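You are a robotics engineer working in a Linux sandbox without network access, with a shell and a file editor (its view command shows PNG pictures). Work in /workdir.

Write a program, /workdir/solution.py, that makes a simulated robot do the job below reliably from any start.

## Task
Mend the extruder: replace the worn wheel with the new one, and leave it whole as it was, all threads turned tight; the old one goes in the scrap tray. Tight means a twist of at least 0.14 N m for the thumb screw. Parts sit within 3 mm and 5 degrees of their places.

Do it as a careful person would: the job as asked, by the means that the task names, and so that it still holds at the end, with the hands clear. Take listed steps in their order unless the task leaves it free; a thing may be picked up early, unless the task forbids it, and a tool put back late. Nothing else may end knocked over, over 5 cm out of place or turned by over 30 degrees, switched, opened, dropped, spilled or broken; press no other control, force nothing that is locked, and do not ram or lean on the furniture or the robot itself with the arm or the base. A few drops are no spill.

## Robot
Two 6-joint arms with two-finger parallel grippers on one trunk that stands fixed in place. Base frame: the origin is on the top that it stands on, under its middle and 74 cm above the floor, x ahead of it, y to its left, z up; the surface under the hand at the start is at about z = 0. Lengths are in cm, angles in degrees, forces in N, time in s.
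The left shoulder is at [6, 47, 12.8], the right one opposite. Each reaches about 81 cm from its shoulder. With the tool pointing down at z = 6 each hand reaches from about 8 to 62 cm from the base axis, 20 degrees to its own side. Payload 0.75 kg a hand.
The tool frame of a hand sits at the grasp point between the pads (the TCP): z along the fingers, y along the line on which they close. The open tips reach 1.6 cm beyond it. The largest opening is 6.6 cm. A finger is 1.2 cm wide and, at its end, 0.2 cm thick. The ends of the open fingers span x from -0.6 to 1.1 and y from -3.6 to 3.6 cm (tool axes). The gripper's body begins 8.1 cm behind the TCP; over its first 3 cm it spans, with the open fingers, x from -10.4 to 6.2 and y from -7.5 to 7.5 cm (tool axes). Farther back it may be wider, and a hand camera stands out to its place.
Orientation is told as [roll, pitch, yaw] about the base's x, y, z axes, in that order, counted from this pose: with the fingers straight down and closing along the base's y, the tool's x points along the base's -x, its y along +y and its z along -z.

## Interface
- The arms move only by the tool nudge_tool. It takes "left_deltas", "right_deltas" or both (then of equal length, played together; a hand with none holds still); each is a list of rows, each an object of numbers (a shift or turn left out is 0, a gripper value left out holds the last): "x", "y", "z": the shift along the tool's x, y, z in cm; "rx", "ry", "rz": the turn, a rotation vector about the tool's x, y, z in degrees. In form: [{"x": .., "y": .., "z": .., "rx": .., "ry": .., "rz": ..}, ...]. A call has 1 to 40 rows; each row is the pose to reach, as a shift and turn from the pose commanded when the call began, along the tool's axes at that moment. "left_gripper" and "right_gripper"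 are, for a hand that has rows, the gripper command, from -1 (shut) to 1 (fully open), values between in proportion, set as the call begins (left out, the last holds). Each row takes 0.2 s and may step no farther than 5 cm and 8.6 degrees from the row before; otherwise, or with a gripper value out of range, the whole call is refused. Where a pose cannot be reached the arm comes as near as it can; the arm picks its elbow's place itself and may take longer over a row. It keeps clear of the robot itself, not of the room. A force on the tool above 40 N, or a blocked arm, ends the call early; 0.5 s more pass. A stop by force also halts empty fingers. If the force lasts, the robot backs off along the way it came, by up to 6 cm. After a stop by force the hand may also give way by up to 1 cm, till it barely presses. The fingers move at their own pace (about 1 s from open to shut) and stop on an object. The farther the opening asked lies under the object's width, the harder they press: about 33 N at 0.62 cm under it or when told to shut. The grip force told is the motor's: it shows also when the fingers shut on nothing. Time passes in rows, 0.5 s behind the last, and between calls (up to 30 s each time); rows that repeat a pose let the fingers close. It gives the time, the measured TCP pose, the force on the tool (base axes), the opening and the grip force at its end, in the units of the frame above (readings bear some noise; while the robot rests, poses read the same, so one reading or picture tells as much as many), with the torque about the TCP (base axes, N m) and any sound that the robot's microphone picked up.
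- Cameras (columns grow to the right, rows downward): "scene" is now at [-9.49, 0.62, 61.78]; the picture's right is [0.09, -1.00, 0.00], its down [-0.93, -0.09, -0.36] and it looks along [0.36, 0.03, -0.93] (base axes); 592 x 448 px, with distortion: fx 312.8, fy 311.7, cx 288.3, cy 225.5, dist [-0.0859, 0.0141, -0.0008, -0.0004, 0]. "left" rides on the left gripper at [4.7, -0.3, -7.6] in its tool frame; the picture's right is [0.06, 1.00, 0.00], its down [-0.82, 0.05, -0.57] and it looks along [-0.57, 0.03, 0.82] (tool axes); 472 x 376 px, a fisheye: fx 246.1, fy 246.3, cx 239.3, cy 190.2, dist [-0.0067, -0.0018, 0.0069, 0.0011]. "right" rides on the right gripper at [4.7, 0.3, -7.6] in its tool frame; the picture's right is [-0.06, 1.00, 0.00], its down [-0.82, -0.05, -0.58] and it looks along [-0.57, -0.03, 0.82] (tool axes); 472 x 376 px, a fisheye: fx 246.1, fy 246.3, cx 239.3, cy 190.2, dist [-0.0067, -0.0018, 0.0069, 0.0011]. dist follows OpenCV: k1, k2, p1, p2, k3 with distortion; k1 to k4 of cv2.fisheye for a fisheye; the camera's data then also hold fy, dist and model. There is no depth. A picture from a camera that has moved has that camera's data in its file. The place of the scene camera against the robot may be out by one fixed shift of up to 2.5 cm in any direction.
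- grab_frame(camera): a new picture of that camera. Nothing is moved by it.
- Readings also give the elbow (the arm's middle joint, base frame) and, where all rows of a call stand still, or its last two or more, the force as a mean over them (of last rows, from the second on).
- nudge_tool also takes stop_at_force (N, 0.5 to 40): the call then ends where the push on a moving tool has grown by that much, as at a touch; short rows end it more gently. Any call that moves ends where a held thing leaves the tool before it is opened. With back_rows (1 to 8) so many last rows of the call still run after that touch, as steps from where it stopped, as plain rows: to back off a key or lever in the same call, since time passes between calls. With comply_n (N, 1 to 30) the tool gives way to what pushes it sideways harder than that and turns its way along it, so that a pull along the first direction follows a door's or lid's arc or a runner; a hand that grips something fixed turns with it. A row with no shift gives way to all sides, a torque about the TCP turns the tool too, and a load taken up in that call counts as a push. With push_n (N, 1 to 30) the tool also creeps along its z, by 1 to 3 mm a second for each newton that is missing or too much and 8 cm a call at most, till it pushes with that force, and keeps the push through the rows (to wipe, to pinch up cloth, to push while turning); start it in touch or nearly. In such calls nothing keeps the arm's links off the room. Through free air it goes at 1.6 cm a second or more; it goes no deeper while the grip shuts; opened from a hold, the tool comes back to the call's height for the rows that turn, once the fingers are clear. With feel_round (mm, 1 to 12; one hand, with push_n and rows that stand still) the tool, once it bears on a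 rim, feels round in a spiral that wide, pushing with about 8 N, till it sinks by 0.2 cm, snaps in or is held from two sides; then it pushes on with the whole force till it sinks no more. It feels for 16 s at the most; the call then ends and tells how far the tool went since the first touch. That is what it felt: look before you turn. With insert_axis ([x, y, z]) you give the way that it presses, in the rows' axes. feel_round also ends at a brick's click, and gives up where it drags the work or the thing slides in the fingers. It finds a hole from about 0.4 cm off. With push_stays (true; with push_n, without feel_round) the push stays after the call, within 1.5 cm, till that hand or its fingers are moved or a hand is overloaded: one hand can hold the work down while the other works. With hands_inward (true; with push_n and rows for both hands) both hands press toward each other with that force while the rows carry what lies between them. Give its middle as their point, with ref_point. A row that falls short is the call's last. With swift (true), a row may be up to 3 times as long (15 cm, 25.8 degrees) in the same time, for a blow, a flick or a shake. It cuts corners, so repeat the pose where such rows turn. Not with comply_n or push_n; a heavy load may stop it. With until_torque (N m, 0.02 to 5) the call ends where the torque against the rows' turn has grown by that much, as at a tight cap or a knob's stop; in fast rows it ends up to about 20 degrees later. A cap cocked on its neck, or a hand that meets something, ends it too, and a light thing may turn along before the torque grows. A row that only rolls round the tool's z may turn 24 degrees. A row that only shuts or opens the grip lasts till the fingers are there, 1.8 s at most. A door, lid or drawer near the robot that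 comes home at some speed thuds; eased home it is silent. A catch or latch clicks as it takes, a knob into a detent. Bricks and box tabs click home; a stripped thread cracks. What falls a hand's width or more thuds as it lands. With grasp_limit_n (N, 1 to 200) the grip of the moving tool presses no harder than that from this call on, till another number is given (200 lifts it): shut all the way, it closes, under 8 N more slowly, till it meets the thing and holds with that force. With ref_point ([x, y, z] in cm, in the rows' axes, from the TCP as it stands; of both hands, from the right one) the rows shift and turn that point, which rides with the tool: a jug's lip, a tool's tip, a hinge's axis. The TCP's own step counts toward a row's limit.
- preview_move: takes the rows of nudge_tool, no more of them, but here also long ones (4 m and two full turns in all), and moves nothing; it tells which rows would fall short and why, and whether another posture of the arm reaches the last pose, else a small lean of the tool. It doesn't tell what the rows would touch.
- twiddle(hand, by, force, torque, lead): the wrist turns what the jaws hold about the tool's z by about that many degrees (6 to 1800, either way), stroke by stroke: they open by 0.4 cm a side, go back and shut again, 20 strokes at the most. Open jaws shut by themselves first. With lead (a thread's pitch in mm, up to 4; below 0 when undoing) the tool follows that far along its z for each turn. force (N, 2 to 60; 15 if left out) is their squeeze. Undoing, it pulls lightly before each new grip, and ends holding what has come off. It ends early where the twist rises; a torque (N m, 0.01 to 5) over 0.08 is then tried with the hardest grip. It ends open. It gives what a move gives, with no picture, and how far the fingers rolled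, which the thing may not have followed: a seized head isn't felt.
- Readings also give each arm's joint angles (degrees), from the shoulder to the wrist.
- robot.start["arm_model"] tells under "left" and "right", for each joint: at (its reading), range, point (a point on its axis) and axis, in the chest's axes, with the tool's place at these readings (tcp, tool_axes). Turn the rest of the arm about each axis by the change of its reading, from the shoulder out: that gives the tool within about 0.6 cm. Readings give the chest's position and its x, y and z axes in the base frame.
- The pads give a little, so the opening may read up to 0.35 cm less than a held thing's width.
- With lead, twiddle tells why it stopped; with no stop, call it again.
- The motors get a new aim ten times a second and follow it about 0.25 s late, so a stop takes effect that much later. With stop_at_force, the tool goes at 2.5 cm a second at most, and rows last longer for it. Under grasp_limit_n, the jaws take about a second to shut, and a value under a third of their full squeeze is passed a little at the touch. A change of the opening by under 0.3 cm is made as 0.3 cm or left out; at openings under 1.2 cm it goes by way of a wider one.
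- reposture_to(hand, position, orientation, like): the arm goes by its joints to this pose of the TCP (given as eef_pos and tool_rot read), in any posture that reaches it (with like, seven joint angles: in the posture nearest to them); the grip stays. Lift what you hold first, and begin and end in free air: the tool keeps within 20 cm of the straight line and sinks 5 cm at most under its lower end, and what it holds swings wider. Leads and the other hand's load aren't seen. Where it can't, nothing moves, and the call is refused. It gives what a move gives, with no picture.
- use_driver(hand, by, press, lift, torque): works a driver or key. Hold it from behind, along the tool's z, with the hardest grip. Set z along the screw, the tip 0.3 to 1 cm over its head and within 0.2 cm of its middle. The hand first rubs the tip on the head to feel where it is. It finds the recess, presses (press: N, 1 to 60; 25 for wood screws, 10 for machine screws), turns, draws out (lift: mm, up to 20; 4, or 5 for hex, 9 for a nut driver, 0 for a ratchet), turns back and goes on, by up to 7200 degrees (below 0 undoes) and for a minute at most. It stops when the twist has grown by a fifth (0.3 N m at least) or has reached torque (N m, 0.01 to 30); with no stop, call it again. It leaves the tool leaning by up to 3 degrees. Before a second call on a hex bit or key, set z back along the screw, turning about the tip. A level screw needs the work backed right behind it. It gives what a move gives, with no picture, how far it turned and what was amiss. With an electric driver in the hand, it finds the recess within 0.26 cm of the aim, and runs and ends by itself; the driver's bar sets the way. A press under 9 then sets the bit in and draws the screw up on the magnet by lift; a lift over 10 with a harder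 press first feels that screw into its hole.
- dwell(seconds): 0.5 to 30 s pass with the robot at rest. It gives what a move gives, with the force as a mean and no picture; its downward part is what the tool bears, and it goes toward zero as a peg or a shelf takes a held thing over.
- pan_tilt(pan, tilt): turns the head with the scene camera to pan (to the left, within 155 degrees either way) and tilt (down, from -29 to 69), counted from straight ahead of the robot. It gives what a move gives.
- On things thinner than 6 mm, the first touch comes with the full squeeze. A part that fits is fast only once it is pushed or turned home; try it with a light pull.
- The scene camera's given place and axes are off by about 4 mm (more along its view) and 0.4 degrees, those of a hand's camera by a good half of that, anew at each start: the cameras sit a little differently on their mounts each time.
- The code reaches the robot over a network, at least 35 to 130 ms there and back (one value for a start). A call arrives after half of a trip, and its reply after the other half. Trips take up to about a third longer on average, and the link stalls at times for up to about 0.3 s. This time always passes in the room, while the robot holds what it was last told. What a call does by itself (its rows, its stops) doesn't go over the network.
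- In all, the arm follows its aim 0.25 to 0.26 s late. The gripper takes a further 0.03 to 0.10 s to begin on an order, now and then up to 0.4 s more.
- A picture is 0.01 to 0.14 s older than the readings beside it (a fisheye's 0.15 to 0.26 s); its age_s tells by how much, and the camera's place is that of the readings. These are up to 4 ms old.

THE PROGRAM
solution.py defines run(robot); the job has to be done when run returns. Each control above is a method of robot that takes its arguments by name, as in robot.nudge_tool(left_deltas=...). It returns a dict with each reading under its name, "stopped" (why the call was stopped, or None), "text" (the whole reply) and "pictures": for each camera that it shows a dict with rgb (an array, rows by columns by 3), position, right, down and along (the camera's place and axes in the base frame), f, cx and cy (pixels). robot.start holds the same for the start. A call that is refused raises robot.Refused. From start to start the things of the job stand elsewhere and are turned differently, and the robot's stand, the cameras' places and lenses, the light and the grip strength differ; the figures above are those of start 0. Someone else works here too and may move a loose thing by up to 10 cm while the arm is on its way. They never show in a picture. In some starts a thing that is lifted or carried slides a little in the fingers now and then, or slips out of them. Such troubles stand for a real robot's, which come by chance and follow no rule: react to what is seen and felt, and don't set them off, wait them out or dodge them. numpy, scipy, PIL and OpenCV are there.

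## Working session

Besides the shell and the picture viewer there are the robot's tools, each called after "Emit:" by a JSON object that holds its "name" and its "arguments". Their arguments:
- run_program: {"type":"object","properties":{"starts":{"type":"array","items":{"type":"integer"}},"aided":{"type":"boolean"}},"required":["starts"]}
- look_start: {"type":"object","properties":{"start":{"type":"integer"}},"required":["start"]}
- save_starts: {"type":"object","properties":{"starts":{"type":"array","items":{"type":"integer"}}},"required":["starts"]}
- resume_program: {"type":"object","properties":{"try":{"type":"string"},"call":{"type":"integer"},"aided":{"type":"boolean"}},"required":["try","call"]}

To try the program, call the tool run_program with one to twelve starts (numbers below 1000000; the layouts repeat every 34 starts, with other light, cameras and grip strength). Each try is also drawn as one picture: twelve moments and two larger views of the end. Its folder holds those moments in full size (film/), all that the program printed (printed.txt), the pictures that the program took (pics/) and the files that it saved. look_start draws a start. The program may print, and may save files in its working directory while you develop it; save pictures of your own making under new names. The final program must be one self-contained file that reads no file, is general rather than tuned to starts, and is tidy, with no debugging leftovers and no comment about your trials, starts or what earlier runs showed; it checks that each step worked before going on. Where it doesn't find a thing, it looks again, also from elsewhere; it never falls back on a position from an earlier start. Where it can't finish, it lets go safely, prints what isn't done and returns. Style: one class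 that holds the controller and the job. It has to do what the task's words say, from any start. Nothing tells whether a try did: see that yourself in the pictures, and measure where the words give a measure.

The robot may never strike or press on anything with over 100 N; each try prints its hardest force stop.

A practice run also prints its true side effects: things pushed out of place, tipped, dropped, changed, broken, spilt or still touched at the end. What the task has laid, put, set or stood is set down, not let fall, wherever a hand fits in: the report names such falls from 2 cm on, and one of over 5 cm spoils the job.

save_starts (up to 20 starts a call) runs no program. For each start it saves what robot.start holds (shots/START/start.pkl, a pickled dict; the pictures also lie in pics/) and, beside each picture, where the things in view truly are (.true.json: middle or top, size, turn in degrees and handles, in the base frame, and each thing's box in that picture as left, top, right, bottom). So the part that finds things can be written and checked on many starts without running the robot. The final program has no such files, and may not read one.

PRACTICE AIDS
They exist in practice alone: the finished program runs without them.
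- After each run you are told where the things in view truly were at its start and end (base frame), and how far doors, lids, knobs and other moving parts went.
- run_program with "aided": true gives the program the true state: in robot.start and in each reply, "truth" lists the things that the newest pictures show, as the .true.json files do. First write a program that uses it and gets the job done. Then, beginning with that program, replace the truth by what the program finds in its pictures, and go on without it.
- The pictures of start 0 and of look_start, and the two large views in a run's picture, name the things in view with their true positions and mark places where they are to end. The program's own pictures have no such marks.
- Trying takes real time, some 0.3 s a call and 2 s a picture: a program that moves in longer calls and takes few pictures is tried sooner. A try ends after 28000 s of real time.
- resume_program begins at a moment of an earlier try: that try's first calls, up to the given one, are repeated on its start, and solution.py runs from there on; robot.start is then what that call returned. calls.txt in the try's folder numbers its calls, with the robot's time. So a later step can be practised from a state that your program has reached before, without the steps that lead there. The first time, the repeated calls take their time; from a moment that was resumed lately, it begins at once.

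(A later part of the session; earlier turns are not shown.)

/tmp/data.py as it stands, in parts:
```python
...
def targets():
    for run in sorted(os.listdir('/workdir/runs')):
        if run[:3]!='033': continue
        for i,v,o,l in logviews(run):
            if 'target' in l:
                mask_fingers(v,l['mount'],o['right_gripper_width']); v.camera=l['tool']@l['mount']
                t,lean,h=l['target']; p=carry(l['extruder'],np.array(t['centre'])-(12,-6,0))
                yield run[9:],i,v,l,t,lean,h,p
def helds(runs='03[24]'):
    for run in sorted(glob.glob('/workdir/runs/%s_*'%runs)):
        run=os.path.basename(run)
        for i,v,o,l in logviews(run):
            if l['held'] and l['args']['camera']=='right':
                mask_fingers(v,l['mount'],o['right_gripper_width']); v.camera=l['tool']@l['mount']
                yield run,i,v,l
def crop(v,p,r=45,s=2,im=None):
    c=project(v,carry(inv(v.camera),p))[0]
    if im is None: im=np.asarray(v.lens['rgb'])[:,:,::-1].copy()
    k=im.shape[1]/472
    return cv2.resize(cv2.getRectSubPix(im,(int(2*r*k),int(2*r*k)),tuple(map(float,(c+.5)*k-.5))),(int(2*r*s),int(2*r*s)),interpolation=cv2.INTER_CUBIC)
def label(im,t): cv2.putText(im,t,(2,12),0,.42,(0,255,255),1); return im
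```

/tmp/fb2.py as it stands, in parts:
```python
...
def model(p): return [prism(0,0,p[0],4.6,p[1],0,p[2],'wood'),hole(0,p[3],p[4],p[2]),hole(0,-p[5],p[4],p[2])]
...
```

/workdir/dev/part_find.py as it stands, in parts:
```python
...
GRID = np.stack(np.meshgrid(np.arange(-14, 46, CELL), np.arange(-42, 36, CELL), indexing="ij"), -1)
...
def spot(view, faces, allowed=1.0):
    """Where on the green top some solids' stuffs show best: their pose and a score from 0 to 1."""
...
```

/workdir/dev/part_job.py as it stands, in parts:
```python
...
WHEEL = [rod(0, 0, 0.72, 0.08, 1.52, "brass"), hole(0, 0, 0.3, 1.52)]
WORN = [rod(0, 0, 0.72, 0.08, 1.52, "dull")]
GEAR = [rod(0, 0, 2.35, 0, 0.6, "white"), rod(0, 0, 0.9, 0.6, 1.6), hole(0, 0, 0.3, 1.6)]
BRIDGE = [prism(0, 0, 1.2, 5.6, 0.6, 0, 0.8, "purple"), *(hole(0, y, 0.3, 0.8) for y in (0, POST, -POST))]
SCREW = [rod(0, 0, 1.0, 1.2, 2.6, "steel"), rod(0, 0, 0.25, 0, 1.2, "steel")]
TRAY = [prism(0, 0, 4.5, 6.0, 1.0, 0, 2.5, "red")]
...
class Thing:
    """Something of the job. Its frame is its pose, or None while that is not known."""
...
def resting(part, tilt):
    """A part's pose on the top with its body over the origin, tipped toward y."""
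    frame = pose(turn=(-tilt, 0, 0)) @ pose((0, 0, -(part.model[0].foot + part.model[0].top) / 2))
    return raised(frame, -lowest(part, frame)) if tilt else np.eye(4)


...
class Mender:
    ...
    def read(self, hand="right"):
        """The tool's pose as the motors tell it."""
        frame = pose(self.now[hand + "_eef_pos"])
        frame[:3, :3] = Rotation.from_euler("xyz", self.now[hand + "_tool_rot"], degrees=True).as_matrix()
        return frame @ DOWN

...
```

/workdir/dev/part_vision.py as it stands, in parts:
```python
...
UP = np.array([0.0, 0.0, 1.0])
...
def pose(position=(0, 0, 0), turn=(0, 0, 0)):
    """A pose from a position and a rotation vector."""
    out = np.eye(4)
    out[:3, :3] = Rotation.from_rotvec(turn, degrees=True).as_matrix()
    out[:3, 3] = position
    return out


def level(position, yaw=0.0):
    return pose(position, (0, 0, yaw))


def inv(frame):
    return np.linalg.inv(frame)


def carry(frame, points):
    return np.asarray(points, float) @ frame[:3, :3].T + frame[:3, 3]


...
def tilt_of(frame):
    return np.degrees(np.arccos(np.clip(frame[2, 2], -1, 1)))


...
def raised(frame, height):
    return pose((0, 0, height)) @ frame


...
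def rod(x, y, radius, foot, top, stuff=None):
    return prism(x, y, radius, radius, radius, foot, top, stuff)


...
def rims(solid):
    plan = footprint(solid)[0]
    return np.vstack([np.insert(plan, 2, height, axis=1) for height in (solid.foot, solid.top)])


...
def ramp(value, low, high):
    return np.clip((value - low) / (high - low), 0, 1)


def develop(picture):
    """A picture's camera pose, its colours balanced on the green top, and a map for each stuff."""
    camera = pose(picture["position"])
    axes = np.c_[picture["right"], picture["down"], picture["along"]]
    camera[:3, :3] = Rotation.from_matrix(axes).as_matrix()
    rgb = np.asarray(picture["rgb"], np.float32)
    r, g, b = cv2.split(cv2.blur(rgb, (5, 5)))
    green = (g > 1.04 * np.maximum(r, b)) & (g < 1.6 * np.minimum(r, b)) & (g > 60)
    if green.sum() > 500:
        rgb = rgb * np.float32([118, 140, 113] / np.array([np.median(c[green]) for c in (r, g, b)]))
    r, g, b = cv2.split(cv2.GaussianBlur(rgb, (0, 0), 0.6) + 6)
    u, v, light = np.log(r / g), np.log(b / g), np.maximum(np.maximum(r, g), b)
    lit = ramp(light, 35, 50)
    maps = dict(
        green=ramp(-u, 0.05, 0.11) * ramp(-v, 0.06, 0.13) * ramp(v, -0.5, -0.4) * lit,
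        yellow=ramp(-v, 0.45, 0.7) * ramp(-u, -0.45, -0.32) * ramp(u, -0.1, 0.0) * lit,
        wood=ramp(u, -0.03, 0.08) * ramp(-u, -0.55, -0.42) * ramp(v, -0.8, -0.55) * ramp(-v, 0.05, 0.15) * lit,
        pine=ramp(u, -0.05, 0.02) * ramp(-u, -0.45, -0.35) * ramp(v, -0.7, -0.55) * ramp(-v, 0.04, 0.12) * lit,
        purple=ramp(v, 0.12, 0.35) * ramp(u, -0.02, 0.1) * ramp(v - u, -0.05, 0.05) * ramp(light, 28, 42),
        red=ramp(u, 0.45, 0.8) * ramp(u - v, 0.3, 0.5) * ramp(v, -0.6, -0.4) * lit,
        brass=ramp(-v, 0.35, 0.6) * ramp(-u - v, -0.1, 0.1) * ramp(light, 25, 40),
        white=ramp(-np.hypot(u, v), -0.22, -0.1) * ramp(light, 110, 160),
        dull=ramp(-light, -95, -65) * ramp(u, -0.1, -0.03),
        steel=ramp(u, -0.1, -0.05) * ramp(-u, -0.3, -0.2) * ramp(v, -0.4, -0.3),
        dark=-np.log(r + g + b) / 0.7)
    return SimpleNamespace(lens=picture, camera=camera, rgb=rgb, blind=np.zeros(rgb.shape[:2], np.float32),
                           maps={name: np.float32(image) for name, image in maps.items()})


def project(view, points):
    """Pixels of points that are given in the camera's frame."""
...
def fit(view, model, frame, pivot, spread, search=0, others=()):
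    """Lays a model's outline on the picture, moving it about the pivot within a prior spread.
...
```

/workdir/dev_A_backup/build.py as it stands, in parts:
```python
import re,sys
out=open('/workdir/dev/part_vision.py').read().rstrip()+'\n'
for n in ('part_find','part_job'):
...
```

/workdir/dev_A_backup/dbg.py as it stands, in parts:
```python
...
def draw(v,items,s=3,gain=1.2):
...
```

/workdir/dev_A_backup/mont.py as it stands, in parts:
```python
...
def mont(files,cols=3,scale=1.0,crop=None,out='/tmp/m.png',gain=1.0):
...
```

View /tmp/m.png

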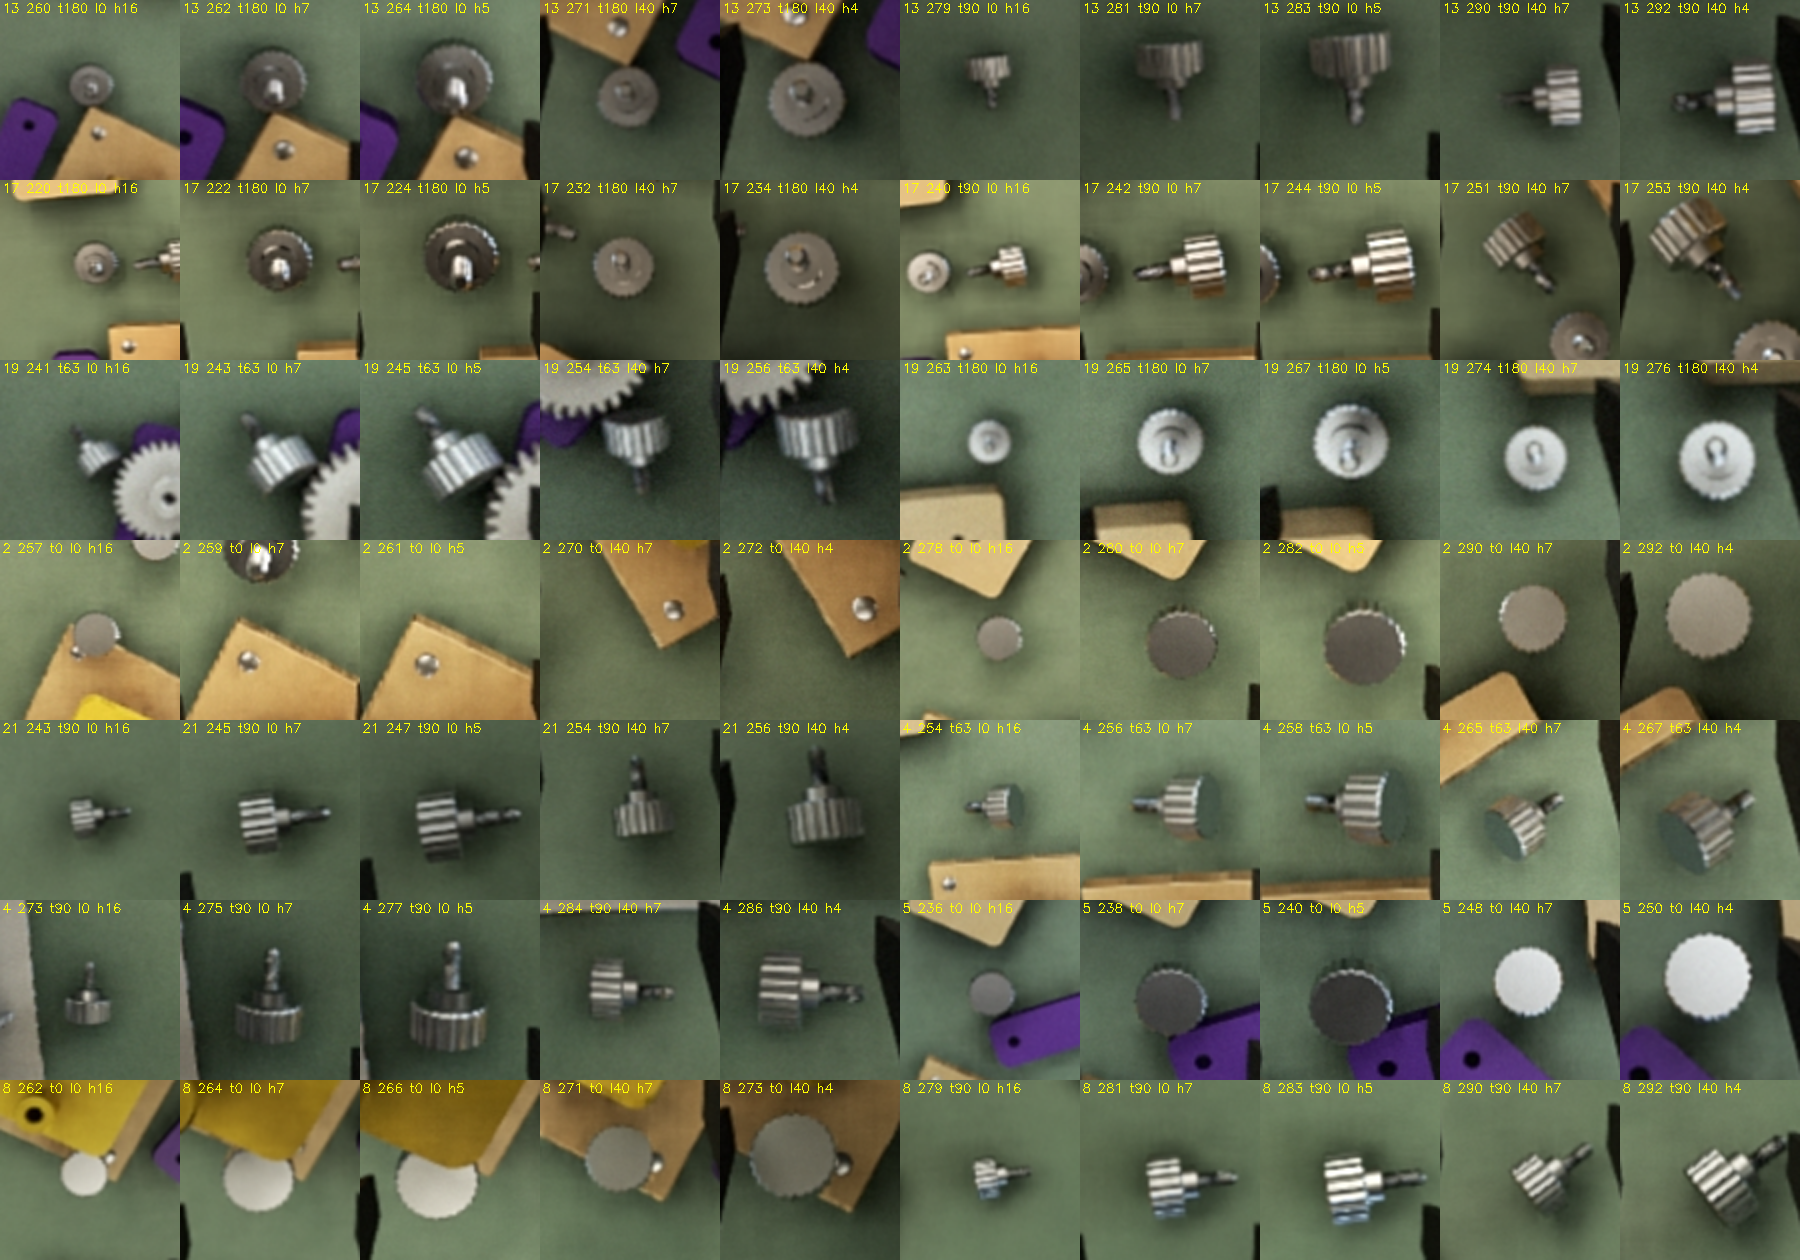

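```bash
cd /workdir; python3 - <<'E'
p='dev/part_vision.py'; t=open(p).read()
t=t.replace('steel=ramp(u, -0.1, -0.05) * ramp(-u, -0.3, -0.2) * ramp(v, -0.4, -0.3),','steel=ramp(u + v / 2, -0.19, -0.11) * ramp(v - u, -0.33, -0.23) * ramp(-v, -0.25, -0.15),')
open(p,'w').write(t)
p='dev/part_job.py'; t=open(p).read()
t=t.replace('SCREW = [rod(0, 0, 1.0, 1.2, 2.6, "steel"), rod(0, 0, 0.25, 0, 1.2, "steel")]','SCREW = [rod(0, 0, 0.97, 1.6, 2.6, "steel"), rod(0, 0, 0.5, 1.2, 1.6, "steel"), rod(0, 0, 0.25, 0, 1.2, "steel")]')
open(p,'w').write(t)
E
cat > /tmp/a.py <<'E'
from data import *
ims=[];seen=set()
for run,i,v,l in helds('034'):
    k=(run,l['held'])
    if 'screw' not in l['held'] or l['tool'][2,3]<14 or np.linalg.norm(l['tool'][:2,3]-l['extruder'][:2,3])>7 or (k in seen): continue
    seen.add(k)
    F=l['tool']@l['in_hand']; p=carry(F,(0,0,2))
    ims.append(label(crop(v,p,50,2,draw(v,[(SCREW,inv(v.camera)@F)],3,1.3)),run[9:]+' %d'%i)); ims.append(crop(v,p,50,2,cv2.cvtColor(np.uint8(255*v.maps['steel']),8)))
for run,i,v,l,t,lean,h,p in targets():
    if t['name']=='thumb screw' and lean==0 and h==7: ims.append(label(crop(v,p,33.4,3),'%s %d t%d'%(run,i,t['tilt']))[:200,:200]); ims.append(crop(v,p,33.4,3,cv2.cvtColor(np.uint8(255*v.maps['steel']),8))[:200,:200])
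print(len(ims)); mont(ims,8,1)
E
python3 /tmp/a.py
```

```text
54
```

View /tmp/m.png

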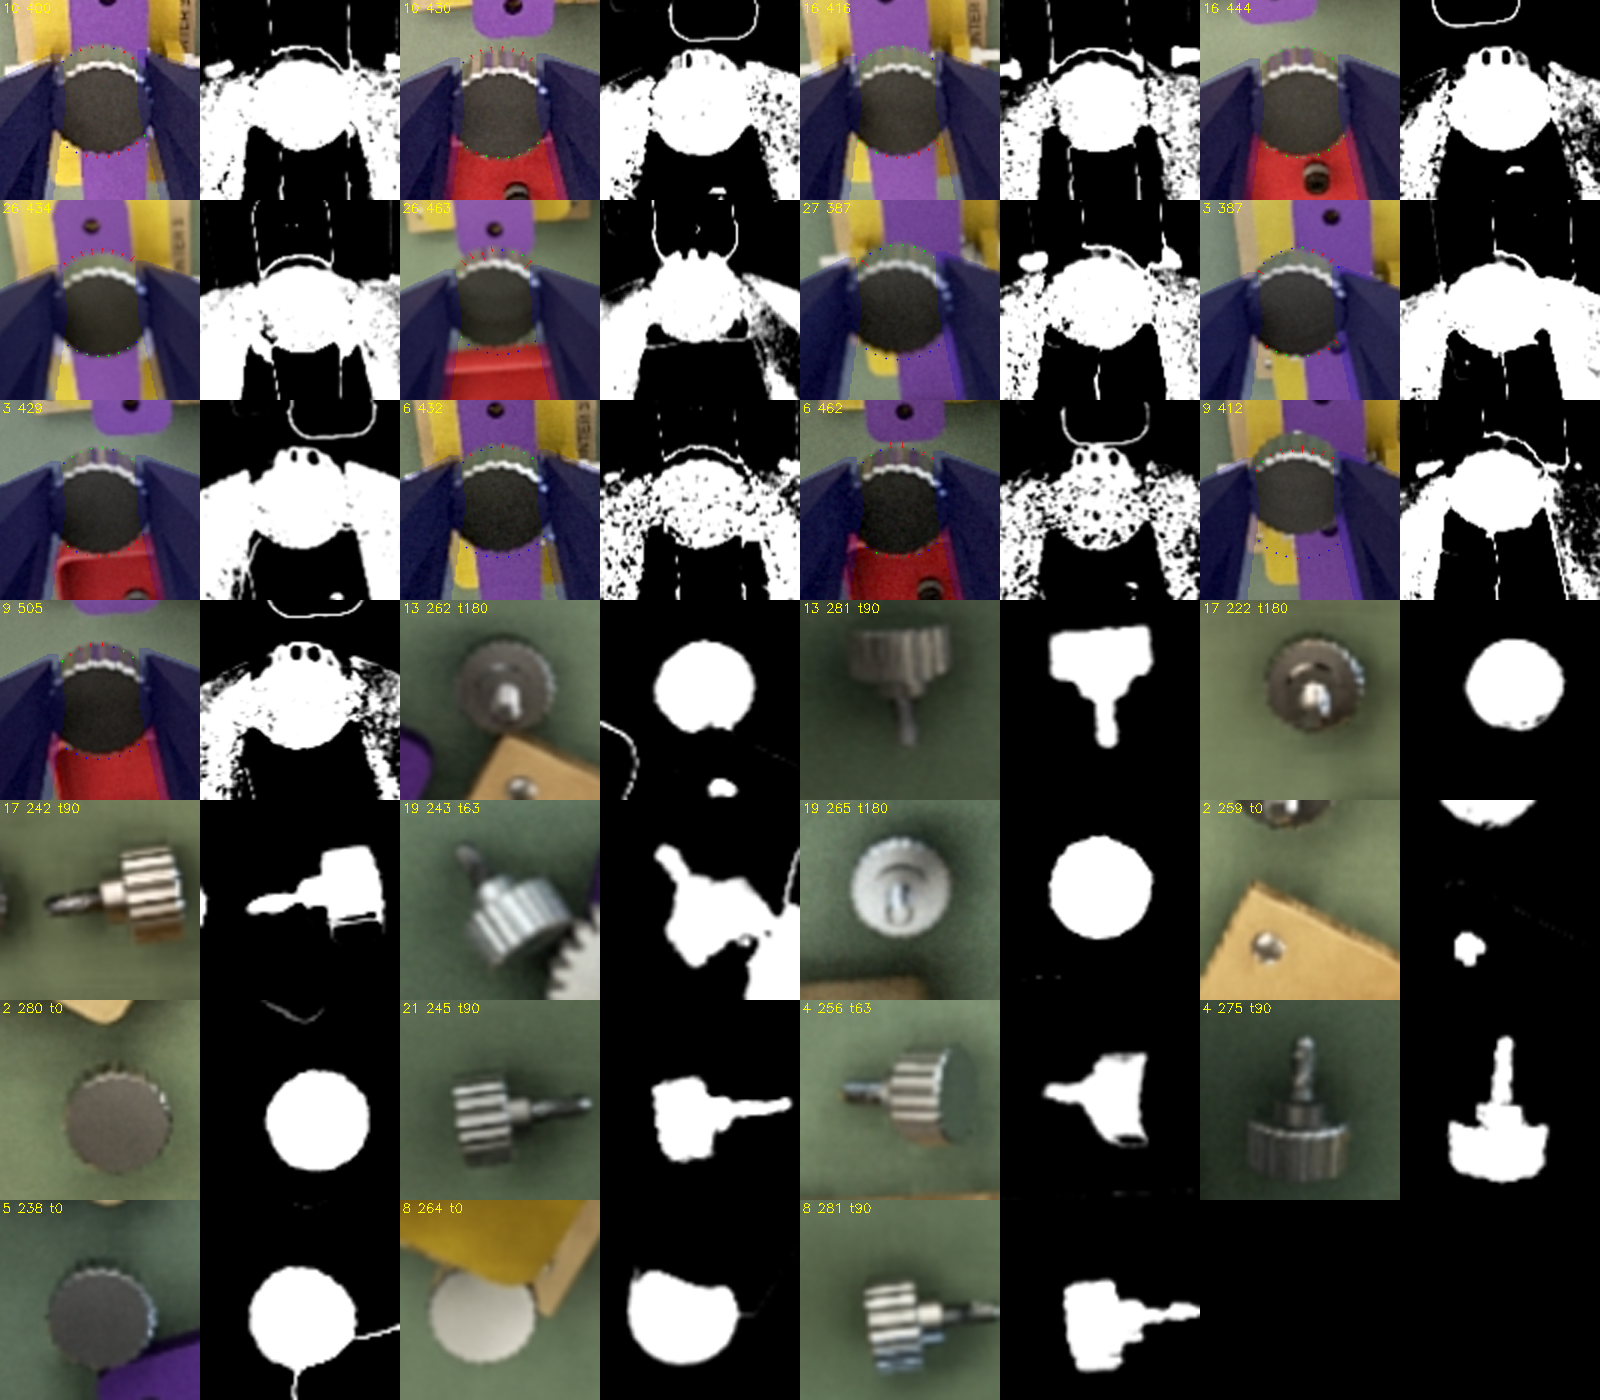

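```bash
cd /workdir; cat > /tmp/a.py <<'E'
from data import *
ims=[]
for run,i,v,l,t,lean,h,p in targets():
    if 'wheel' in t['name'] and h in (7,):
        ims.append(label(crop(v,p,25,3),'%s %d t%d l%d'%(run,i,t['tilt'],lean))); ims.append(crop(v,p,25,3,cv2.cvtColor(np.uint8(255*v.maps['brass' if 'new' in t['name'] else 'dull']),8)))
print(len(ims)); mont(ims,12,1)
E
python3 /tmp/a.py
```

```text
40
```

View /tmp/m.png

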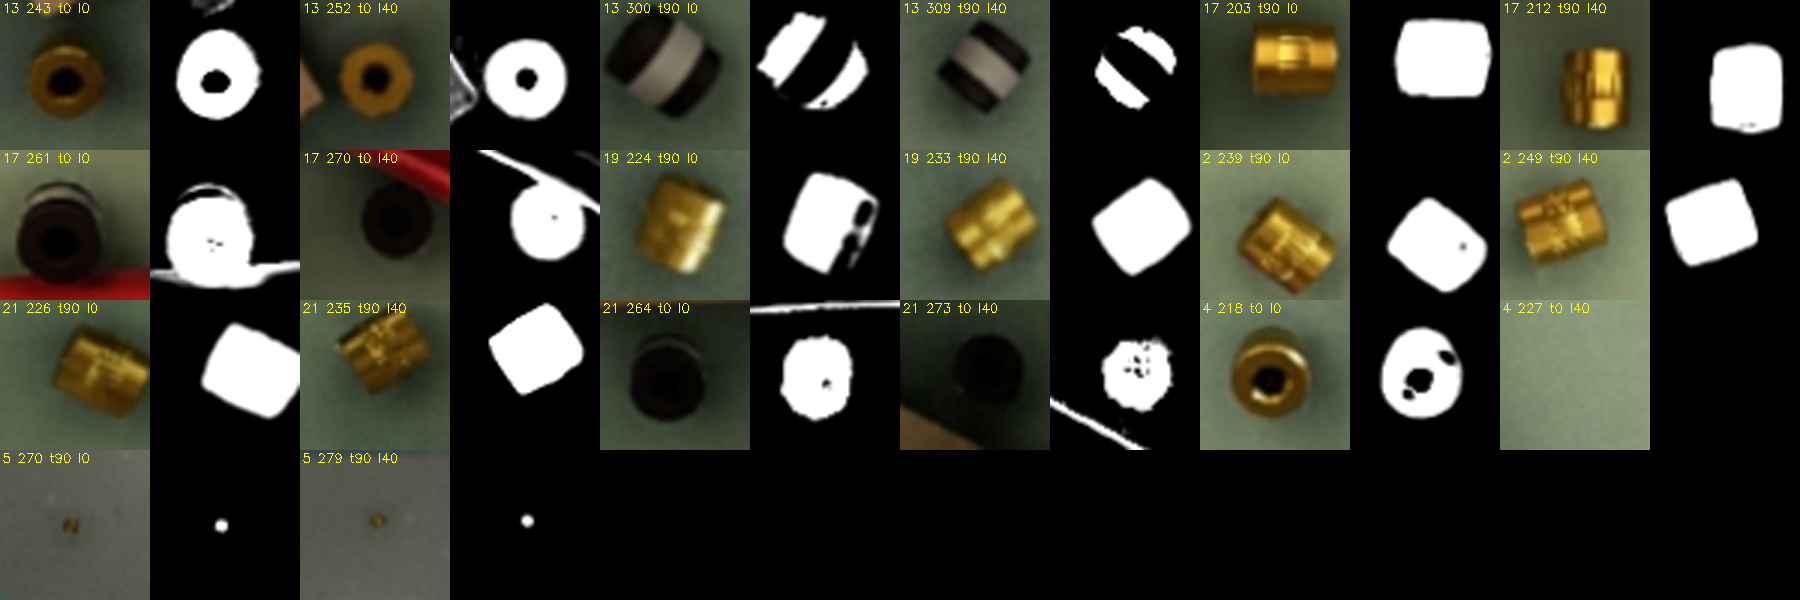

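```bash
cd /workdir; python3 - <<'E'
p='dev/part_vision.py'; t=open(p).read()
t=t.replace('dull=ramp(-light, -95, -65) * ramp(u, -0.1, -0.03),','dull=ramp(u, -0.1, -0.03) * np.maximum(ramp(-light, -95, -65), ramp(-np.hypot(u, v), -0.3, -0.2)),')
open(p,'w').write(t)
p='dev/part_job.py'; t=open(p).read()
t=t.replace('''SCREW = [rod(0, 0, 0.97, 1.6, 2.6, "steel"), rod(0, 0, 0.5, 1.2, 1.6, "steel"), rod(0, 0, 0.25, 0, 1.2, "steel")]''',
'''SCREW = [rod(0, 0, radius, foot, top, "steel") for radius, foot, top in
         ((0.97, 1.6, 2.6), (0.5, 1.2, 1.6), (0.25, 0, 1.2), (0.97, 1.6, 1.6), (0.97, 2.6, 2.6))]''')
open(p,'w').write(t)
E
cat >> dev/part_find.py <<'E'


def match(view, model, frame):
    """How like its stuff a model's filled outline is near a pose, from 0 to 1, and that pose put right."""
    local = inv(view.camera) @ frame
    stencil = np.zeros_like(view.blind)
    for solid in model:
        outline = cv2.convexHull(np.int32(16 * project(view, carry(local, rims(solid)))))
        if solid.top > solid.foot:
            cv2.fillConvexPoly(stencil, outline, 1, shift=4)
        elif inv(local)[2, 3] > solid.top >= model[0].top and (solid.stuff == "dark" or tilt_of(frame) > 30):
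            cv2.fillConvexPoly(stencil, outline, 0, shift=4)
    x, y, breadth, height = cv2.boundingRect(cv2.dilate(np.uint8(stencil), np.ones((13, 13))))
    image = np.pad(view.maps[model[0].stuff] * (1 - view.blind), 40)[y:y + height + 80, x:x + breadth + 80]
    stencil = cv2.GaussianBlur(stencil, (0, 0), 1.0)[y:y + height, x:x + breadth]
    misses = cv2.matchTemplate(image, stencil, cv2.TM_SQDIFF) / (stencil**2).sum()
    least, _, at, _ = cv2.minMaxLoc(misses)
    pixels = project(view, carry(inv(view.camera), carry(frame, model[0].top * UP) + 0.1 * np.eye(3, 3, -1)))
    shift = 0.1 * np.linalg.solve((pixels[1:] - pixels[0]).T, np.array(at) - 40)
    return 1 - least, pose((*shift, 0)) @ frame
E
cat > /tmp/a.py <<'E'
from data import *
import time
P={'thumb screw':Thing('s',SCREW,tilts=(0,63,90,180)),'new wheel':Thing('n',WHEEL,tilts=(0,90)),'worn wheel':Thing('w',WORN,tilts=(0,90))}
ims=[]
for run,i,v,l,t,lean,h,p in targets():
    if h!=7 or t['name'] not in P: continue
    part=P[t['name']]; t0=time.time()
    f=spot(v,part.model[:1],np.linalg.norm(GRID-p[:2],axis=2)<3)
    if f.frame is None: continue
    res=[]
    for tilt in part.tilts:
        res.append(max(((*match(v,part.model,level(f.frame[:3,3],yaw)@resting(part,tilt)),yaw) for yaw in (range(0,360,10) if tilt%180 else [0])),key=lambda r:r[0]))
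    k=int(np.argmax([r[0] for r in res])); F=res[k][1]
    c=project(v,carry(inv(v.camera),carry(F,(0,0,2.6 if part.tilts[k]==0 else 1.6))))[0]
    g=cv2.getRectSubPix(v.maps['dark'],(17,17),tuple(map(float,c)))
    print(run,i,t['name'],t['tilt'],'l',lean,'spot %.2f'%f.score,np.array([r[0] for r in res]),'->',part.tilts[k],'OK' if part.tilts[k]==t['tilt'] else 'XX','std %.2f'%g.std(),'%.1fs'%(time.time()-t0))
    ims.append(label(crop(v,p,33.4,3,draw(v,[(part.model,inv(v.camera)@F)],3,1.3)),'%s %d t%d'%(run,i,t['tilt']))[:200,:200])
mont(ims,10,0.9)
E
python3 /tmp/a.py
```

```text
13 243 new wheel 0 l 0 spot 0.75 [0.92 0.83] -> 0 OK std 1.07 0.1s
13 252 new wheel 0 l 40 spot 0.74 [0.73 0.82] -> 90 XX std 0.70 0.1s
13 262 thumb screw 180 l 0 spot 0.79 [0.74 0.67 0.77 0.89] -> 180 OK std 0.50 0.3s
13 271 thumb screw 180 l 40 spot 0.77 [0.85 0.57 0.75 0.97] -> 180 OK std 0.19 0.3s
13 281 thumb screw 90 l 0 spot 0.72 [0.6  0.7  0.93 0.69] -> 90 OK std 0.41 0.3s
13 290 thumb screw 90 l 40 spot 0.68 [0.7  0.76 0.89 0.79] -> 90 OK std 0.66 0.3s
13 300 worn wheel 90 l 0 spot 0.99 [0.86 0.9 ] -> 90 OK std 1.24 0.1s
13 309 worn wheel 90 l 40 spot 1.00 [0.93 0.92] -> 0 XX std 1.19 0.1s
17 203 new wheel 90 l 0 spot 0.99 [0.51 0.86] -> 90 OK std 0.48 0.1s
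17 212 new wheel 90 l 40 spot 0.95 [0.42 0.9 ] -> 90 OK std 0.62 0.1s
17 222 thumb screw 180 l 0 spot 0.82 [0.7  0.68 0.76 0.87] -> 180 OK std 0.64 0.3s
17 232 thumb screw 180 l 40 spot 0.91 [0.83 0.57 0.76 0.97] -> 180 OK std 0.19 0.3s
17 242 thumb screw 90 l 0 spot 0.78 [0.68 0.68 0.74 0.83] -> 180 XX std 0.56 0.3s
17 251 thumb screw 90 l 40 spot 0.80 [0.84 0.6  0.73 0.97] -> 180 XX std 0.33 0.4s
17 261 worn wheel 0 l 0 spot 0.76 [0.87 0.88] -> 90 XX std 0.83 0.1s
17 270 worn wheel 0 l 40 spot 0.74 [0.81 0.84] -> 90 XX std 0.86 0.1s
19 224 new wheel 90 l 0 spot 0.95 [0.59 0.83] -> 90 OK std 0.45 0.1s
19 233 new wheel 90 l 40 spot 0.92 [0.48 0.91] -> 90 OK std 0.37 0.1s
19 243 thumb screw 63 l 0 spot 0.41 [0.47 0.45 0.53 0.5 ] -> 90 XX std 0.71 0.4s
19 254 thumb screw 63 l 40 spot 0.45 [0.54 0.59 0.73 0.61] -> 90 XX std 0.52 0.3s
19 265 thumb screw 180 l 0 spot 0.97 [0.84 0.6  0.79 0.97] -> 180 OK std 0.35 0.3s
19 274 thumb screw 180 l 40 spot 0.86 [0.88 0.54 0.74 0.98] -> 180 OK std 0.17 0.3s
2 239 new wheel 90 l 0 spot 0.98 [0.61 0.96] -> 90 OK std 0.38 0.1s
2 249 new wheel 90 l 40 spot 0.98 [0.49 0.92] -> 90 OK std 0.29 0.1s
2 259 thumb screw 0 l 0 spot 0.95 [0.88 0.54 0.75 0.97] -> 180 XX std 0.64 0.3s
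2 270 thumb screw 0 l 40 spot 0.08 [0.09 0.18 0.12 0.11] -> 63 XX std 0.29 0.3s
2 280 thumb screw 0 l 0 spot 0.92 [0.88 0.6  0.8  0.97] -> 180 XX std 0.07 0.3s
2 290 thumb screw 0 l 40 spot 0.92 [0.97 0.42 0.69 0.87] -> 0 OK std 0.04 0.3s
21 226 new wheel 90 l 0 spot 1.00 [0.57 0.94] -> 90 OK std 0.47 0.1s
21 235 new wheel 90 l 40 spot 0.99 [0.53 0.94] -> 90 OK std 0.24 0.1s
21 245 thumb screw 90 l 0 spot 0.65 [0.54 0.77 0.77 0.64] -> 90 OK std 0.77 0.3s
21 254 thumb screw 90 l 40 spot 0.63 [0.6  0.69 0.85 0.68] -> 90 OK std 0.45 0.3s
21 264 worn wheel 0 l 0 spot 0.78 [0.92 0.84] -> 0 OK std 1.26 0.1s
21 273 worn wheel 0 l 40 spot 0.67 [0.88 0.81] -> 0 OK std 0.49 0.1s
4 218 new wheel 0 l 0 spot 0.81 [0.88 0.78] -> 0 OK std 1.06 0.1s
4 227 new wheel 0 l 40 spot 0.00 [0.24 0.26] -> 90 XX std 0.44 0.1s
4 256 thumb screw 63 l 0 spot 0.59 [0.5  0.85 0.69 0.58] -> 63 OK std 0.30 0.2s
4 265 thumb screw 63 l 40 spot 0.61 [0.55 0.86 0.71 0.62] -> 63 OK std 0.31 0.2s
4 275 thumb screw 90 l 0 spot 0.76 [0.63 0.85 0.78 0.73] -> 63 XX std 0.43 0.2s
4 284 thumb screw 90 l 40 spot 0.69 [0.65 0.76 0.83 0.76] -> 90 OK std 0.56 0.2s
5 238 thumb screw 0 l 0 spot 0.82 [0.89 0.57 0.79 0.93] -> 180 XX std 0.06 0.2s
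5 248 thumb screw 0 l 40 spot 0.82 [0.95 0.39 0.65 0.85] -> 0 OK std 0.03 0.2s
5 270 new wheel 90 l 0 spot 0.00 [0. 0.] -> 90 OK std 0.01 0.1s
5 279 new wheel 90 l 40 spot 0.02 [0.04 0.03] -> 0 XX std 0.10 0.1s
8 264 thumb screw 0 l 0 spot 0.71 [0.81 0.64 0.76 0.82] -> 180 XX std 0.08 0.3s
8 271 thumb screw 0 l 40 spot 0.73 [0.92 0.39 0.64 0.83] -> 0 OK std 0.05 0.3s
8 281 thumb screw 90 l 0 spot 0.72 [0.58 0.76 0.83 0.7 ] -> 90 OK std 0.61 0.3s
8 290 thumb screw 90 l 40 spot 0.64 [0.59 0.72 0.82 0.69] -> 90 OK std 0.55 0.3s
```

View /tmp/m.png

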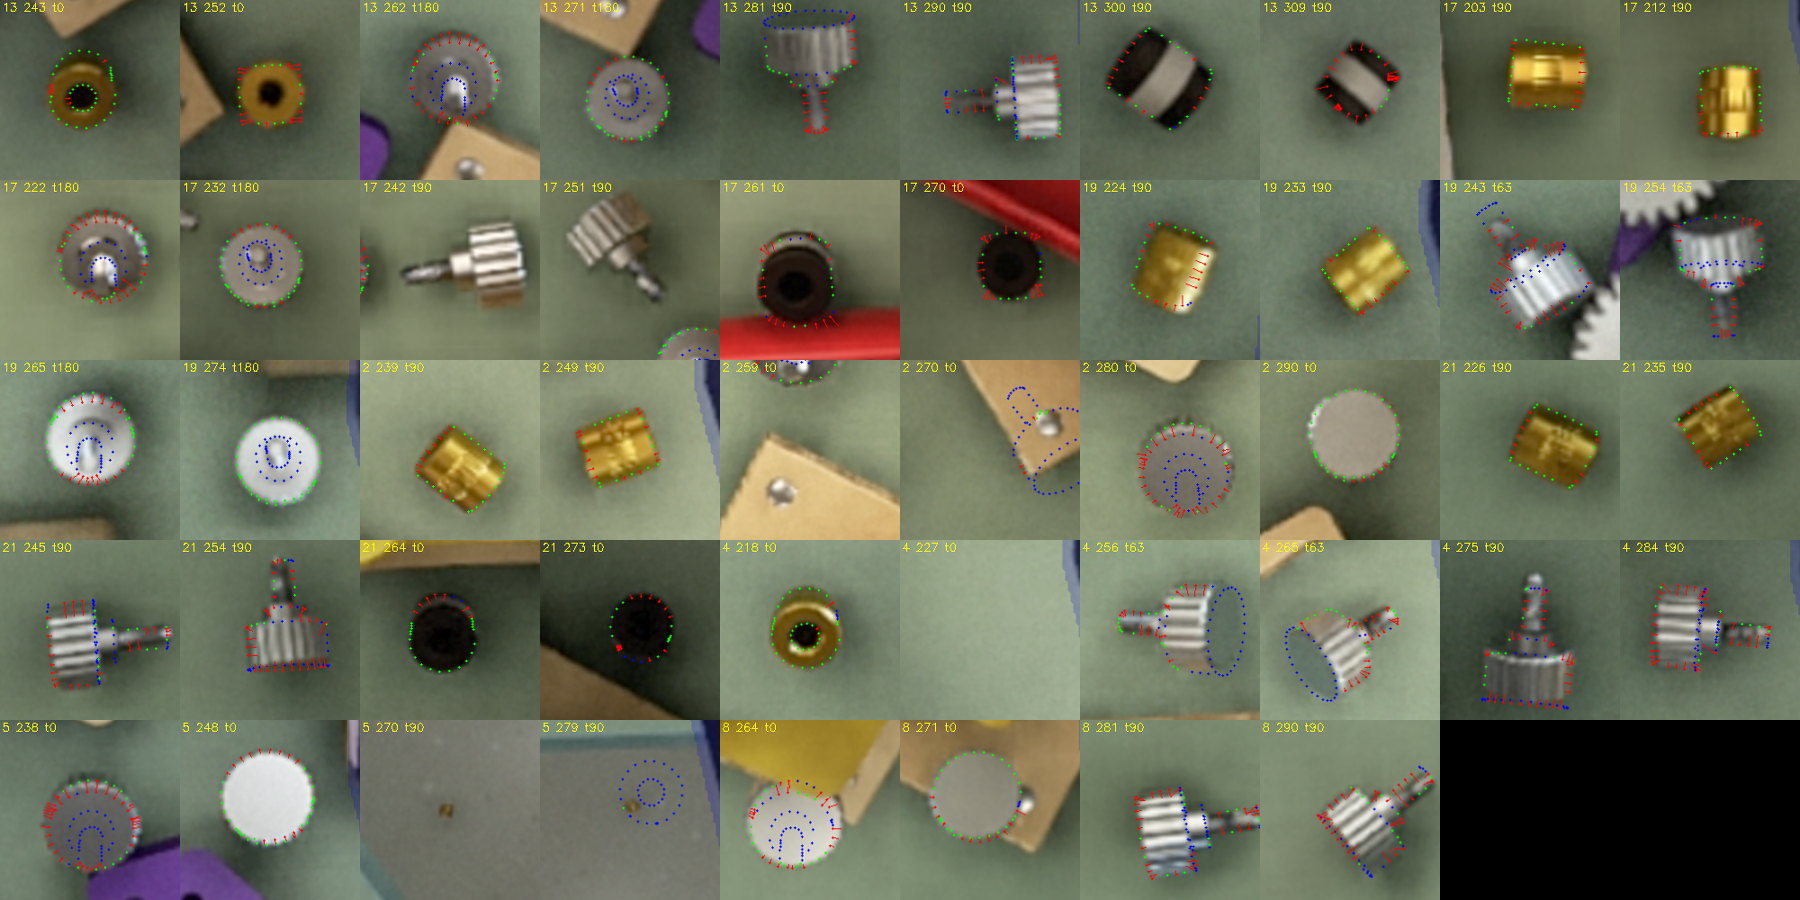

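```bash
cd /workdir; python3 - <<'E'
p='dev/part_find.py'; t=open(p).read()
t=t.replace('stencil = cv2.GaussianBlur(stencil, (0, 0), 1.0)[y:y + height, x:x + breadth]','stencil = np.minimum(1.4 * cv2.GaussianBlur(stencil, (0, 0), 1.2), 1)[y:y + height, x:x + breadth]')
open(p,'w').write(t)
p='dev/part_job.py'; t=open(p).read()
t=t.replace('((0.97, 1.6, 2.6), (0.5, 1.2, 1.6), (0.25, 0, 1.2), (0.97, 1.6, 1.6), (0.97, 2.6, 2.6))','((0.95, 1.55, 2.6), (0.48, 1.2, 1.55), (0.22, 0, 1.2), (0.95, 1.55, 1.55), (0.95, 2.6, 2.6))')
open(p,'w').write(t)
E
python3 /tmp/a.py | grep "l 40" | cut -c1-80
cat > /tmp/b.py <<'E'
from data import *
import collections
M={'right screw':SCREW,'left screw':SCREW,'new wheel':WHEEL,'gear':GEAR,'bridge':BRIDGE,'worn wheel':WORN}
R=collections.defaultdict(list)
for run,i,v,l in helds():
    F=l['tool']@l['in_hand']
    if F[2,3]<2: continue
    loc=inv(v.camera)
    r=[]
    for pre in (0,0.7):
        G=raised(F,pre)
        f=fit(v,M[l['held']],loc@G,loc@level(G[:3,3]),(0,0,0.6,0,0,0),20)
        r+=[F[2,3]-(v.camera@f.frame)[2,3],f.share]
    k=l['held'].split()[-1]+(' over block' if F[1,3]<-16 else '')
    R[k].append(r)
    if abs(r[0])>0.25 or abs(r[0]-r[2])>0.15: print(run,i,l['held'],np.array(r))
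for k,r in R.items(): print(k,len(r),np.percentile(r,5,axis=0),np.median(r,0),np.percentile(r,95,axis=0))
E
python3 /tmp/b.py | tail -50
```

```text
13 252 new wheel 0 l 40 spot 0.74 [0.86 0.84] -> 0 OK std 1.08 0.1s
13 271 thumb screw 180 l 40 spot 0.77 [0.82 0.63 0.77 0.96] -> 180 OK std 0.19 0
13 290 thumb screw 90 l 40 spot 0.68 [0.68 0.82 0.87 0.78] -> 90 OK std 0.63 0.3
13 309 worn wheel 90 l 40 spot 1.00 [0.94 0.9 ] -> 0 XX std 1.19 0.1s
17 212 new wheel 90 l 40 spot 0.95 [0.63 0.93] -> 90 OK std 0.65 0.1s
17 232 thumb screw 180 l 40 spot 0.91 [0.81 0.64 0.78 0.96] -> 180 OK std 0.19 0
17 251 thumb screw 90 l 40 spot 0.80 [0.82 0.63 0.75 0.96] -> 180 XX std 0.33 0.
17 270 worn wheel 0 l 40 spot 0.74 [0.86 0.84] -> 0 OK std 0.49 0.1s
19 233 new wheel 90 l 40 spot 0.92 [0.66 0.94] -> 90 OK std 0.37 0.1s
19 254 thumb screw 63 l 40 spot 0.46 [0.55 0.68 0.74 0.61] -> 90 XX std 0.46 0.3
19 274 thumb screw 180 l 40 spot 0.86 [0.86 0.6  0.76 0.99] -> 180 OK std 0.17 0
2 249 new wheel 90 l 40 spot 0.98 [0.65 0.95] -> 90 OK std 0.29 0.1s
2 270 thumb screw 0 l 40 spot 0.08 [0.09 0.16 0.11 0.11] -> 63 XX std 0.39 0.3s
2 290 thumb screw 0 l 40 spot 0.92 [0.98 0.52 0.73 0.88] -> 0 OK std 0.04 0.3s
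21 235 new wheel 90 l 40 spot 0.99 [0.68 0.97] -> 90 OK std 0.24 0.1s
21 254 thumb screw 90 l 40 spot 0.63 [0.58 0.77 0.81 0.66] -> 90 OK std 0.45 0.3
21 273 worn wheel 0 l 40 spot 0.67 [0.86 0.76] -> 0 OK std 0.49 0.1s
4 227 new wheel 0 l 40 spot 0.00 [0.25 0.25] -> 90 XX std 0.44 0.1s
4 265 thumb screw 63 l 40 spot 0.61 [0.54 0.86 0.68 0.6 ] -> 63 OK std 0.30 0.3s
4 284 thumb screw 90 l 40 spot 0.70 [0.63 0.78 0.79 0.74] -> 90 OK std 0.54 0.3s
5 248 thumb screw 0 l 40 spot 0.82 [0.95 0.48 0.7  0.88] -> 0 OK std 0.03 0.2s
5 279 new wheel 90 l 40 spot 0.02 [0.04 0.03] -> 0 XX std 0.05 0.1s
8 271 thumb screw 0 l 40 spot 0.73 [0.92 0.47 0.7  0.85] -> 0 OK std 0.05 0.3s
8 290 thumb screw 90 l 40 spot 0.64 [0.58 0.75 0.8  0.67] -> 90 OK std 0.52 0.3s
032_start1 280 new wheel [-0.88  0.23  0.41  0.11]
032_start1 283 new wheel [-0.85  0.15 -1.22  0.19]
032_start22 267 new wheel [0.69 0.17 0.45 0.1 ]
032_start22 270 new wheel [-0.85  0.19 -0.96  0.15]
032_start24 295 new wheel [ 0.68  0.14 -0.82  0.12]
032_start24 298 new wheel [-1.25  0.12 -1.26  0.12]
034_start10 287 new wheel [-0.79  0.19 -0.8   0.19]
034_start10 290 new wheel [-0.79  0.19 -1.05  0.04]
034_start16 297 new wheel [0.65 0.17 0.64 0.17]
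034_start16 300 new wheel [-0.77  0.15  0.64  0.21]
034_start26 324 new wheel [-0.78  0.22 -0.79  0.22]
034_start26 327 new wheel [-0.75  0.15 -0.87  0.08]
034_start26 466 left screw [0.25 0.33 0.25 0.33]
034_start27 235 worn wheel [ 0.02  0.42 -0.15  0.25]
034_start27 274 new wheel [0.61 0.21 0.37 0.14]
034_start27 277 new wheel [-0.77  0.22  0.58  0.21]
034_start33 483 new wheel [-0.52  0.19 -0.67  0.15]
034_start33 486 new wheel [-0.43  0.23 -0.62  0.31]
034_start6 272 worn wheel [ 0.01  0.45 -0.16  0.33]
034_start6 312 new wheel [0.74 0.13 0.46 0.14]
034_start6 315 new wheel [-0.74  0.22 -0.74  0.22]
034_start9 290 new wheel [ 0.67  0.13 -0.09  0.29]
034_start9 293 new wheel [ 0.7   0.13 -0.83  0.12]
034_start9 412 right screw [0.74 0.45 0.74 0.45]
034_start9 416 right screw [0.83 0.53 0.82 0.5 ]
034_start9 426 right screw [0.86 0.5  0.85 0.53]
034_start9 434 right screw [0.85 0.53 0.85 0.53]
034_start9 442 right screw [0.89 0.49 0.88 0.49]
034_start9 453 right screw [0.97 0.43 0.96 0.43]
034_start9 458 right screw [0.98 0.41 0.97 0.41]
034_start9 478 right screw [ 0.11  0.09 -0.79  0.12]
034_start9 482 right screw [1.78 0.08 0.   0.03]
screw over block 58 [-0.09  0.29 -0.09  0.29] [0.04 0.5  0.04 0.51] [0.11 0.58 0.1  0.58]
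wheel 34 [-0.86  0.13 -1.11  0.09] [-0.02  0.22 -0.03  0.22] [0.7  0.6  0.6  0.62]
gear 21 [-0.04  0.33 -0.04  0.33] [-0.01  0.47 -0.01  0.47] [0.18 0.55 0.17 0.55]
bridge 20 [-0.11  0.66 -0.11  0.66] [-0.04  0.86 -0.05  0.86] [0.02 0.91 0.02 0.91]
screw 49 [-0.06  0.36 -0.08  0.33] [0.07 0.56 0.06 0.56] [0.94 0.76 0.87 0.76]
```

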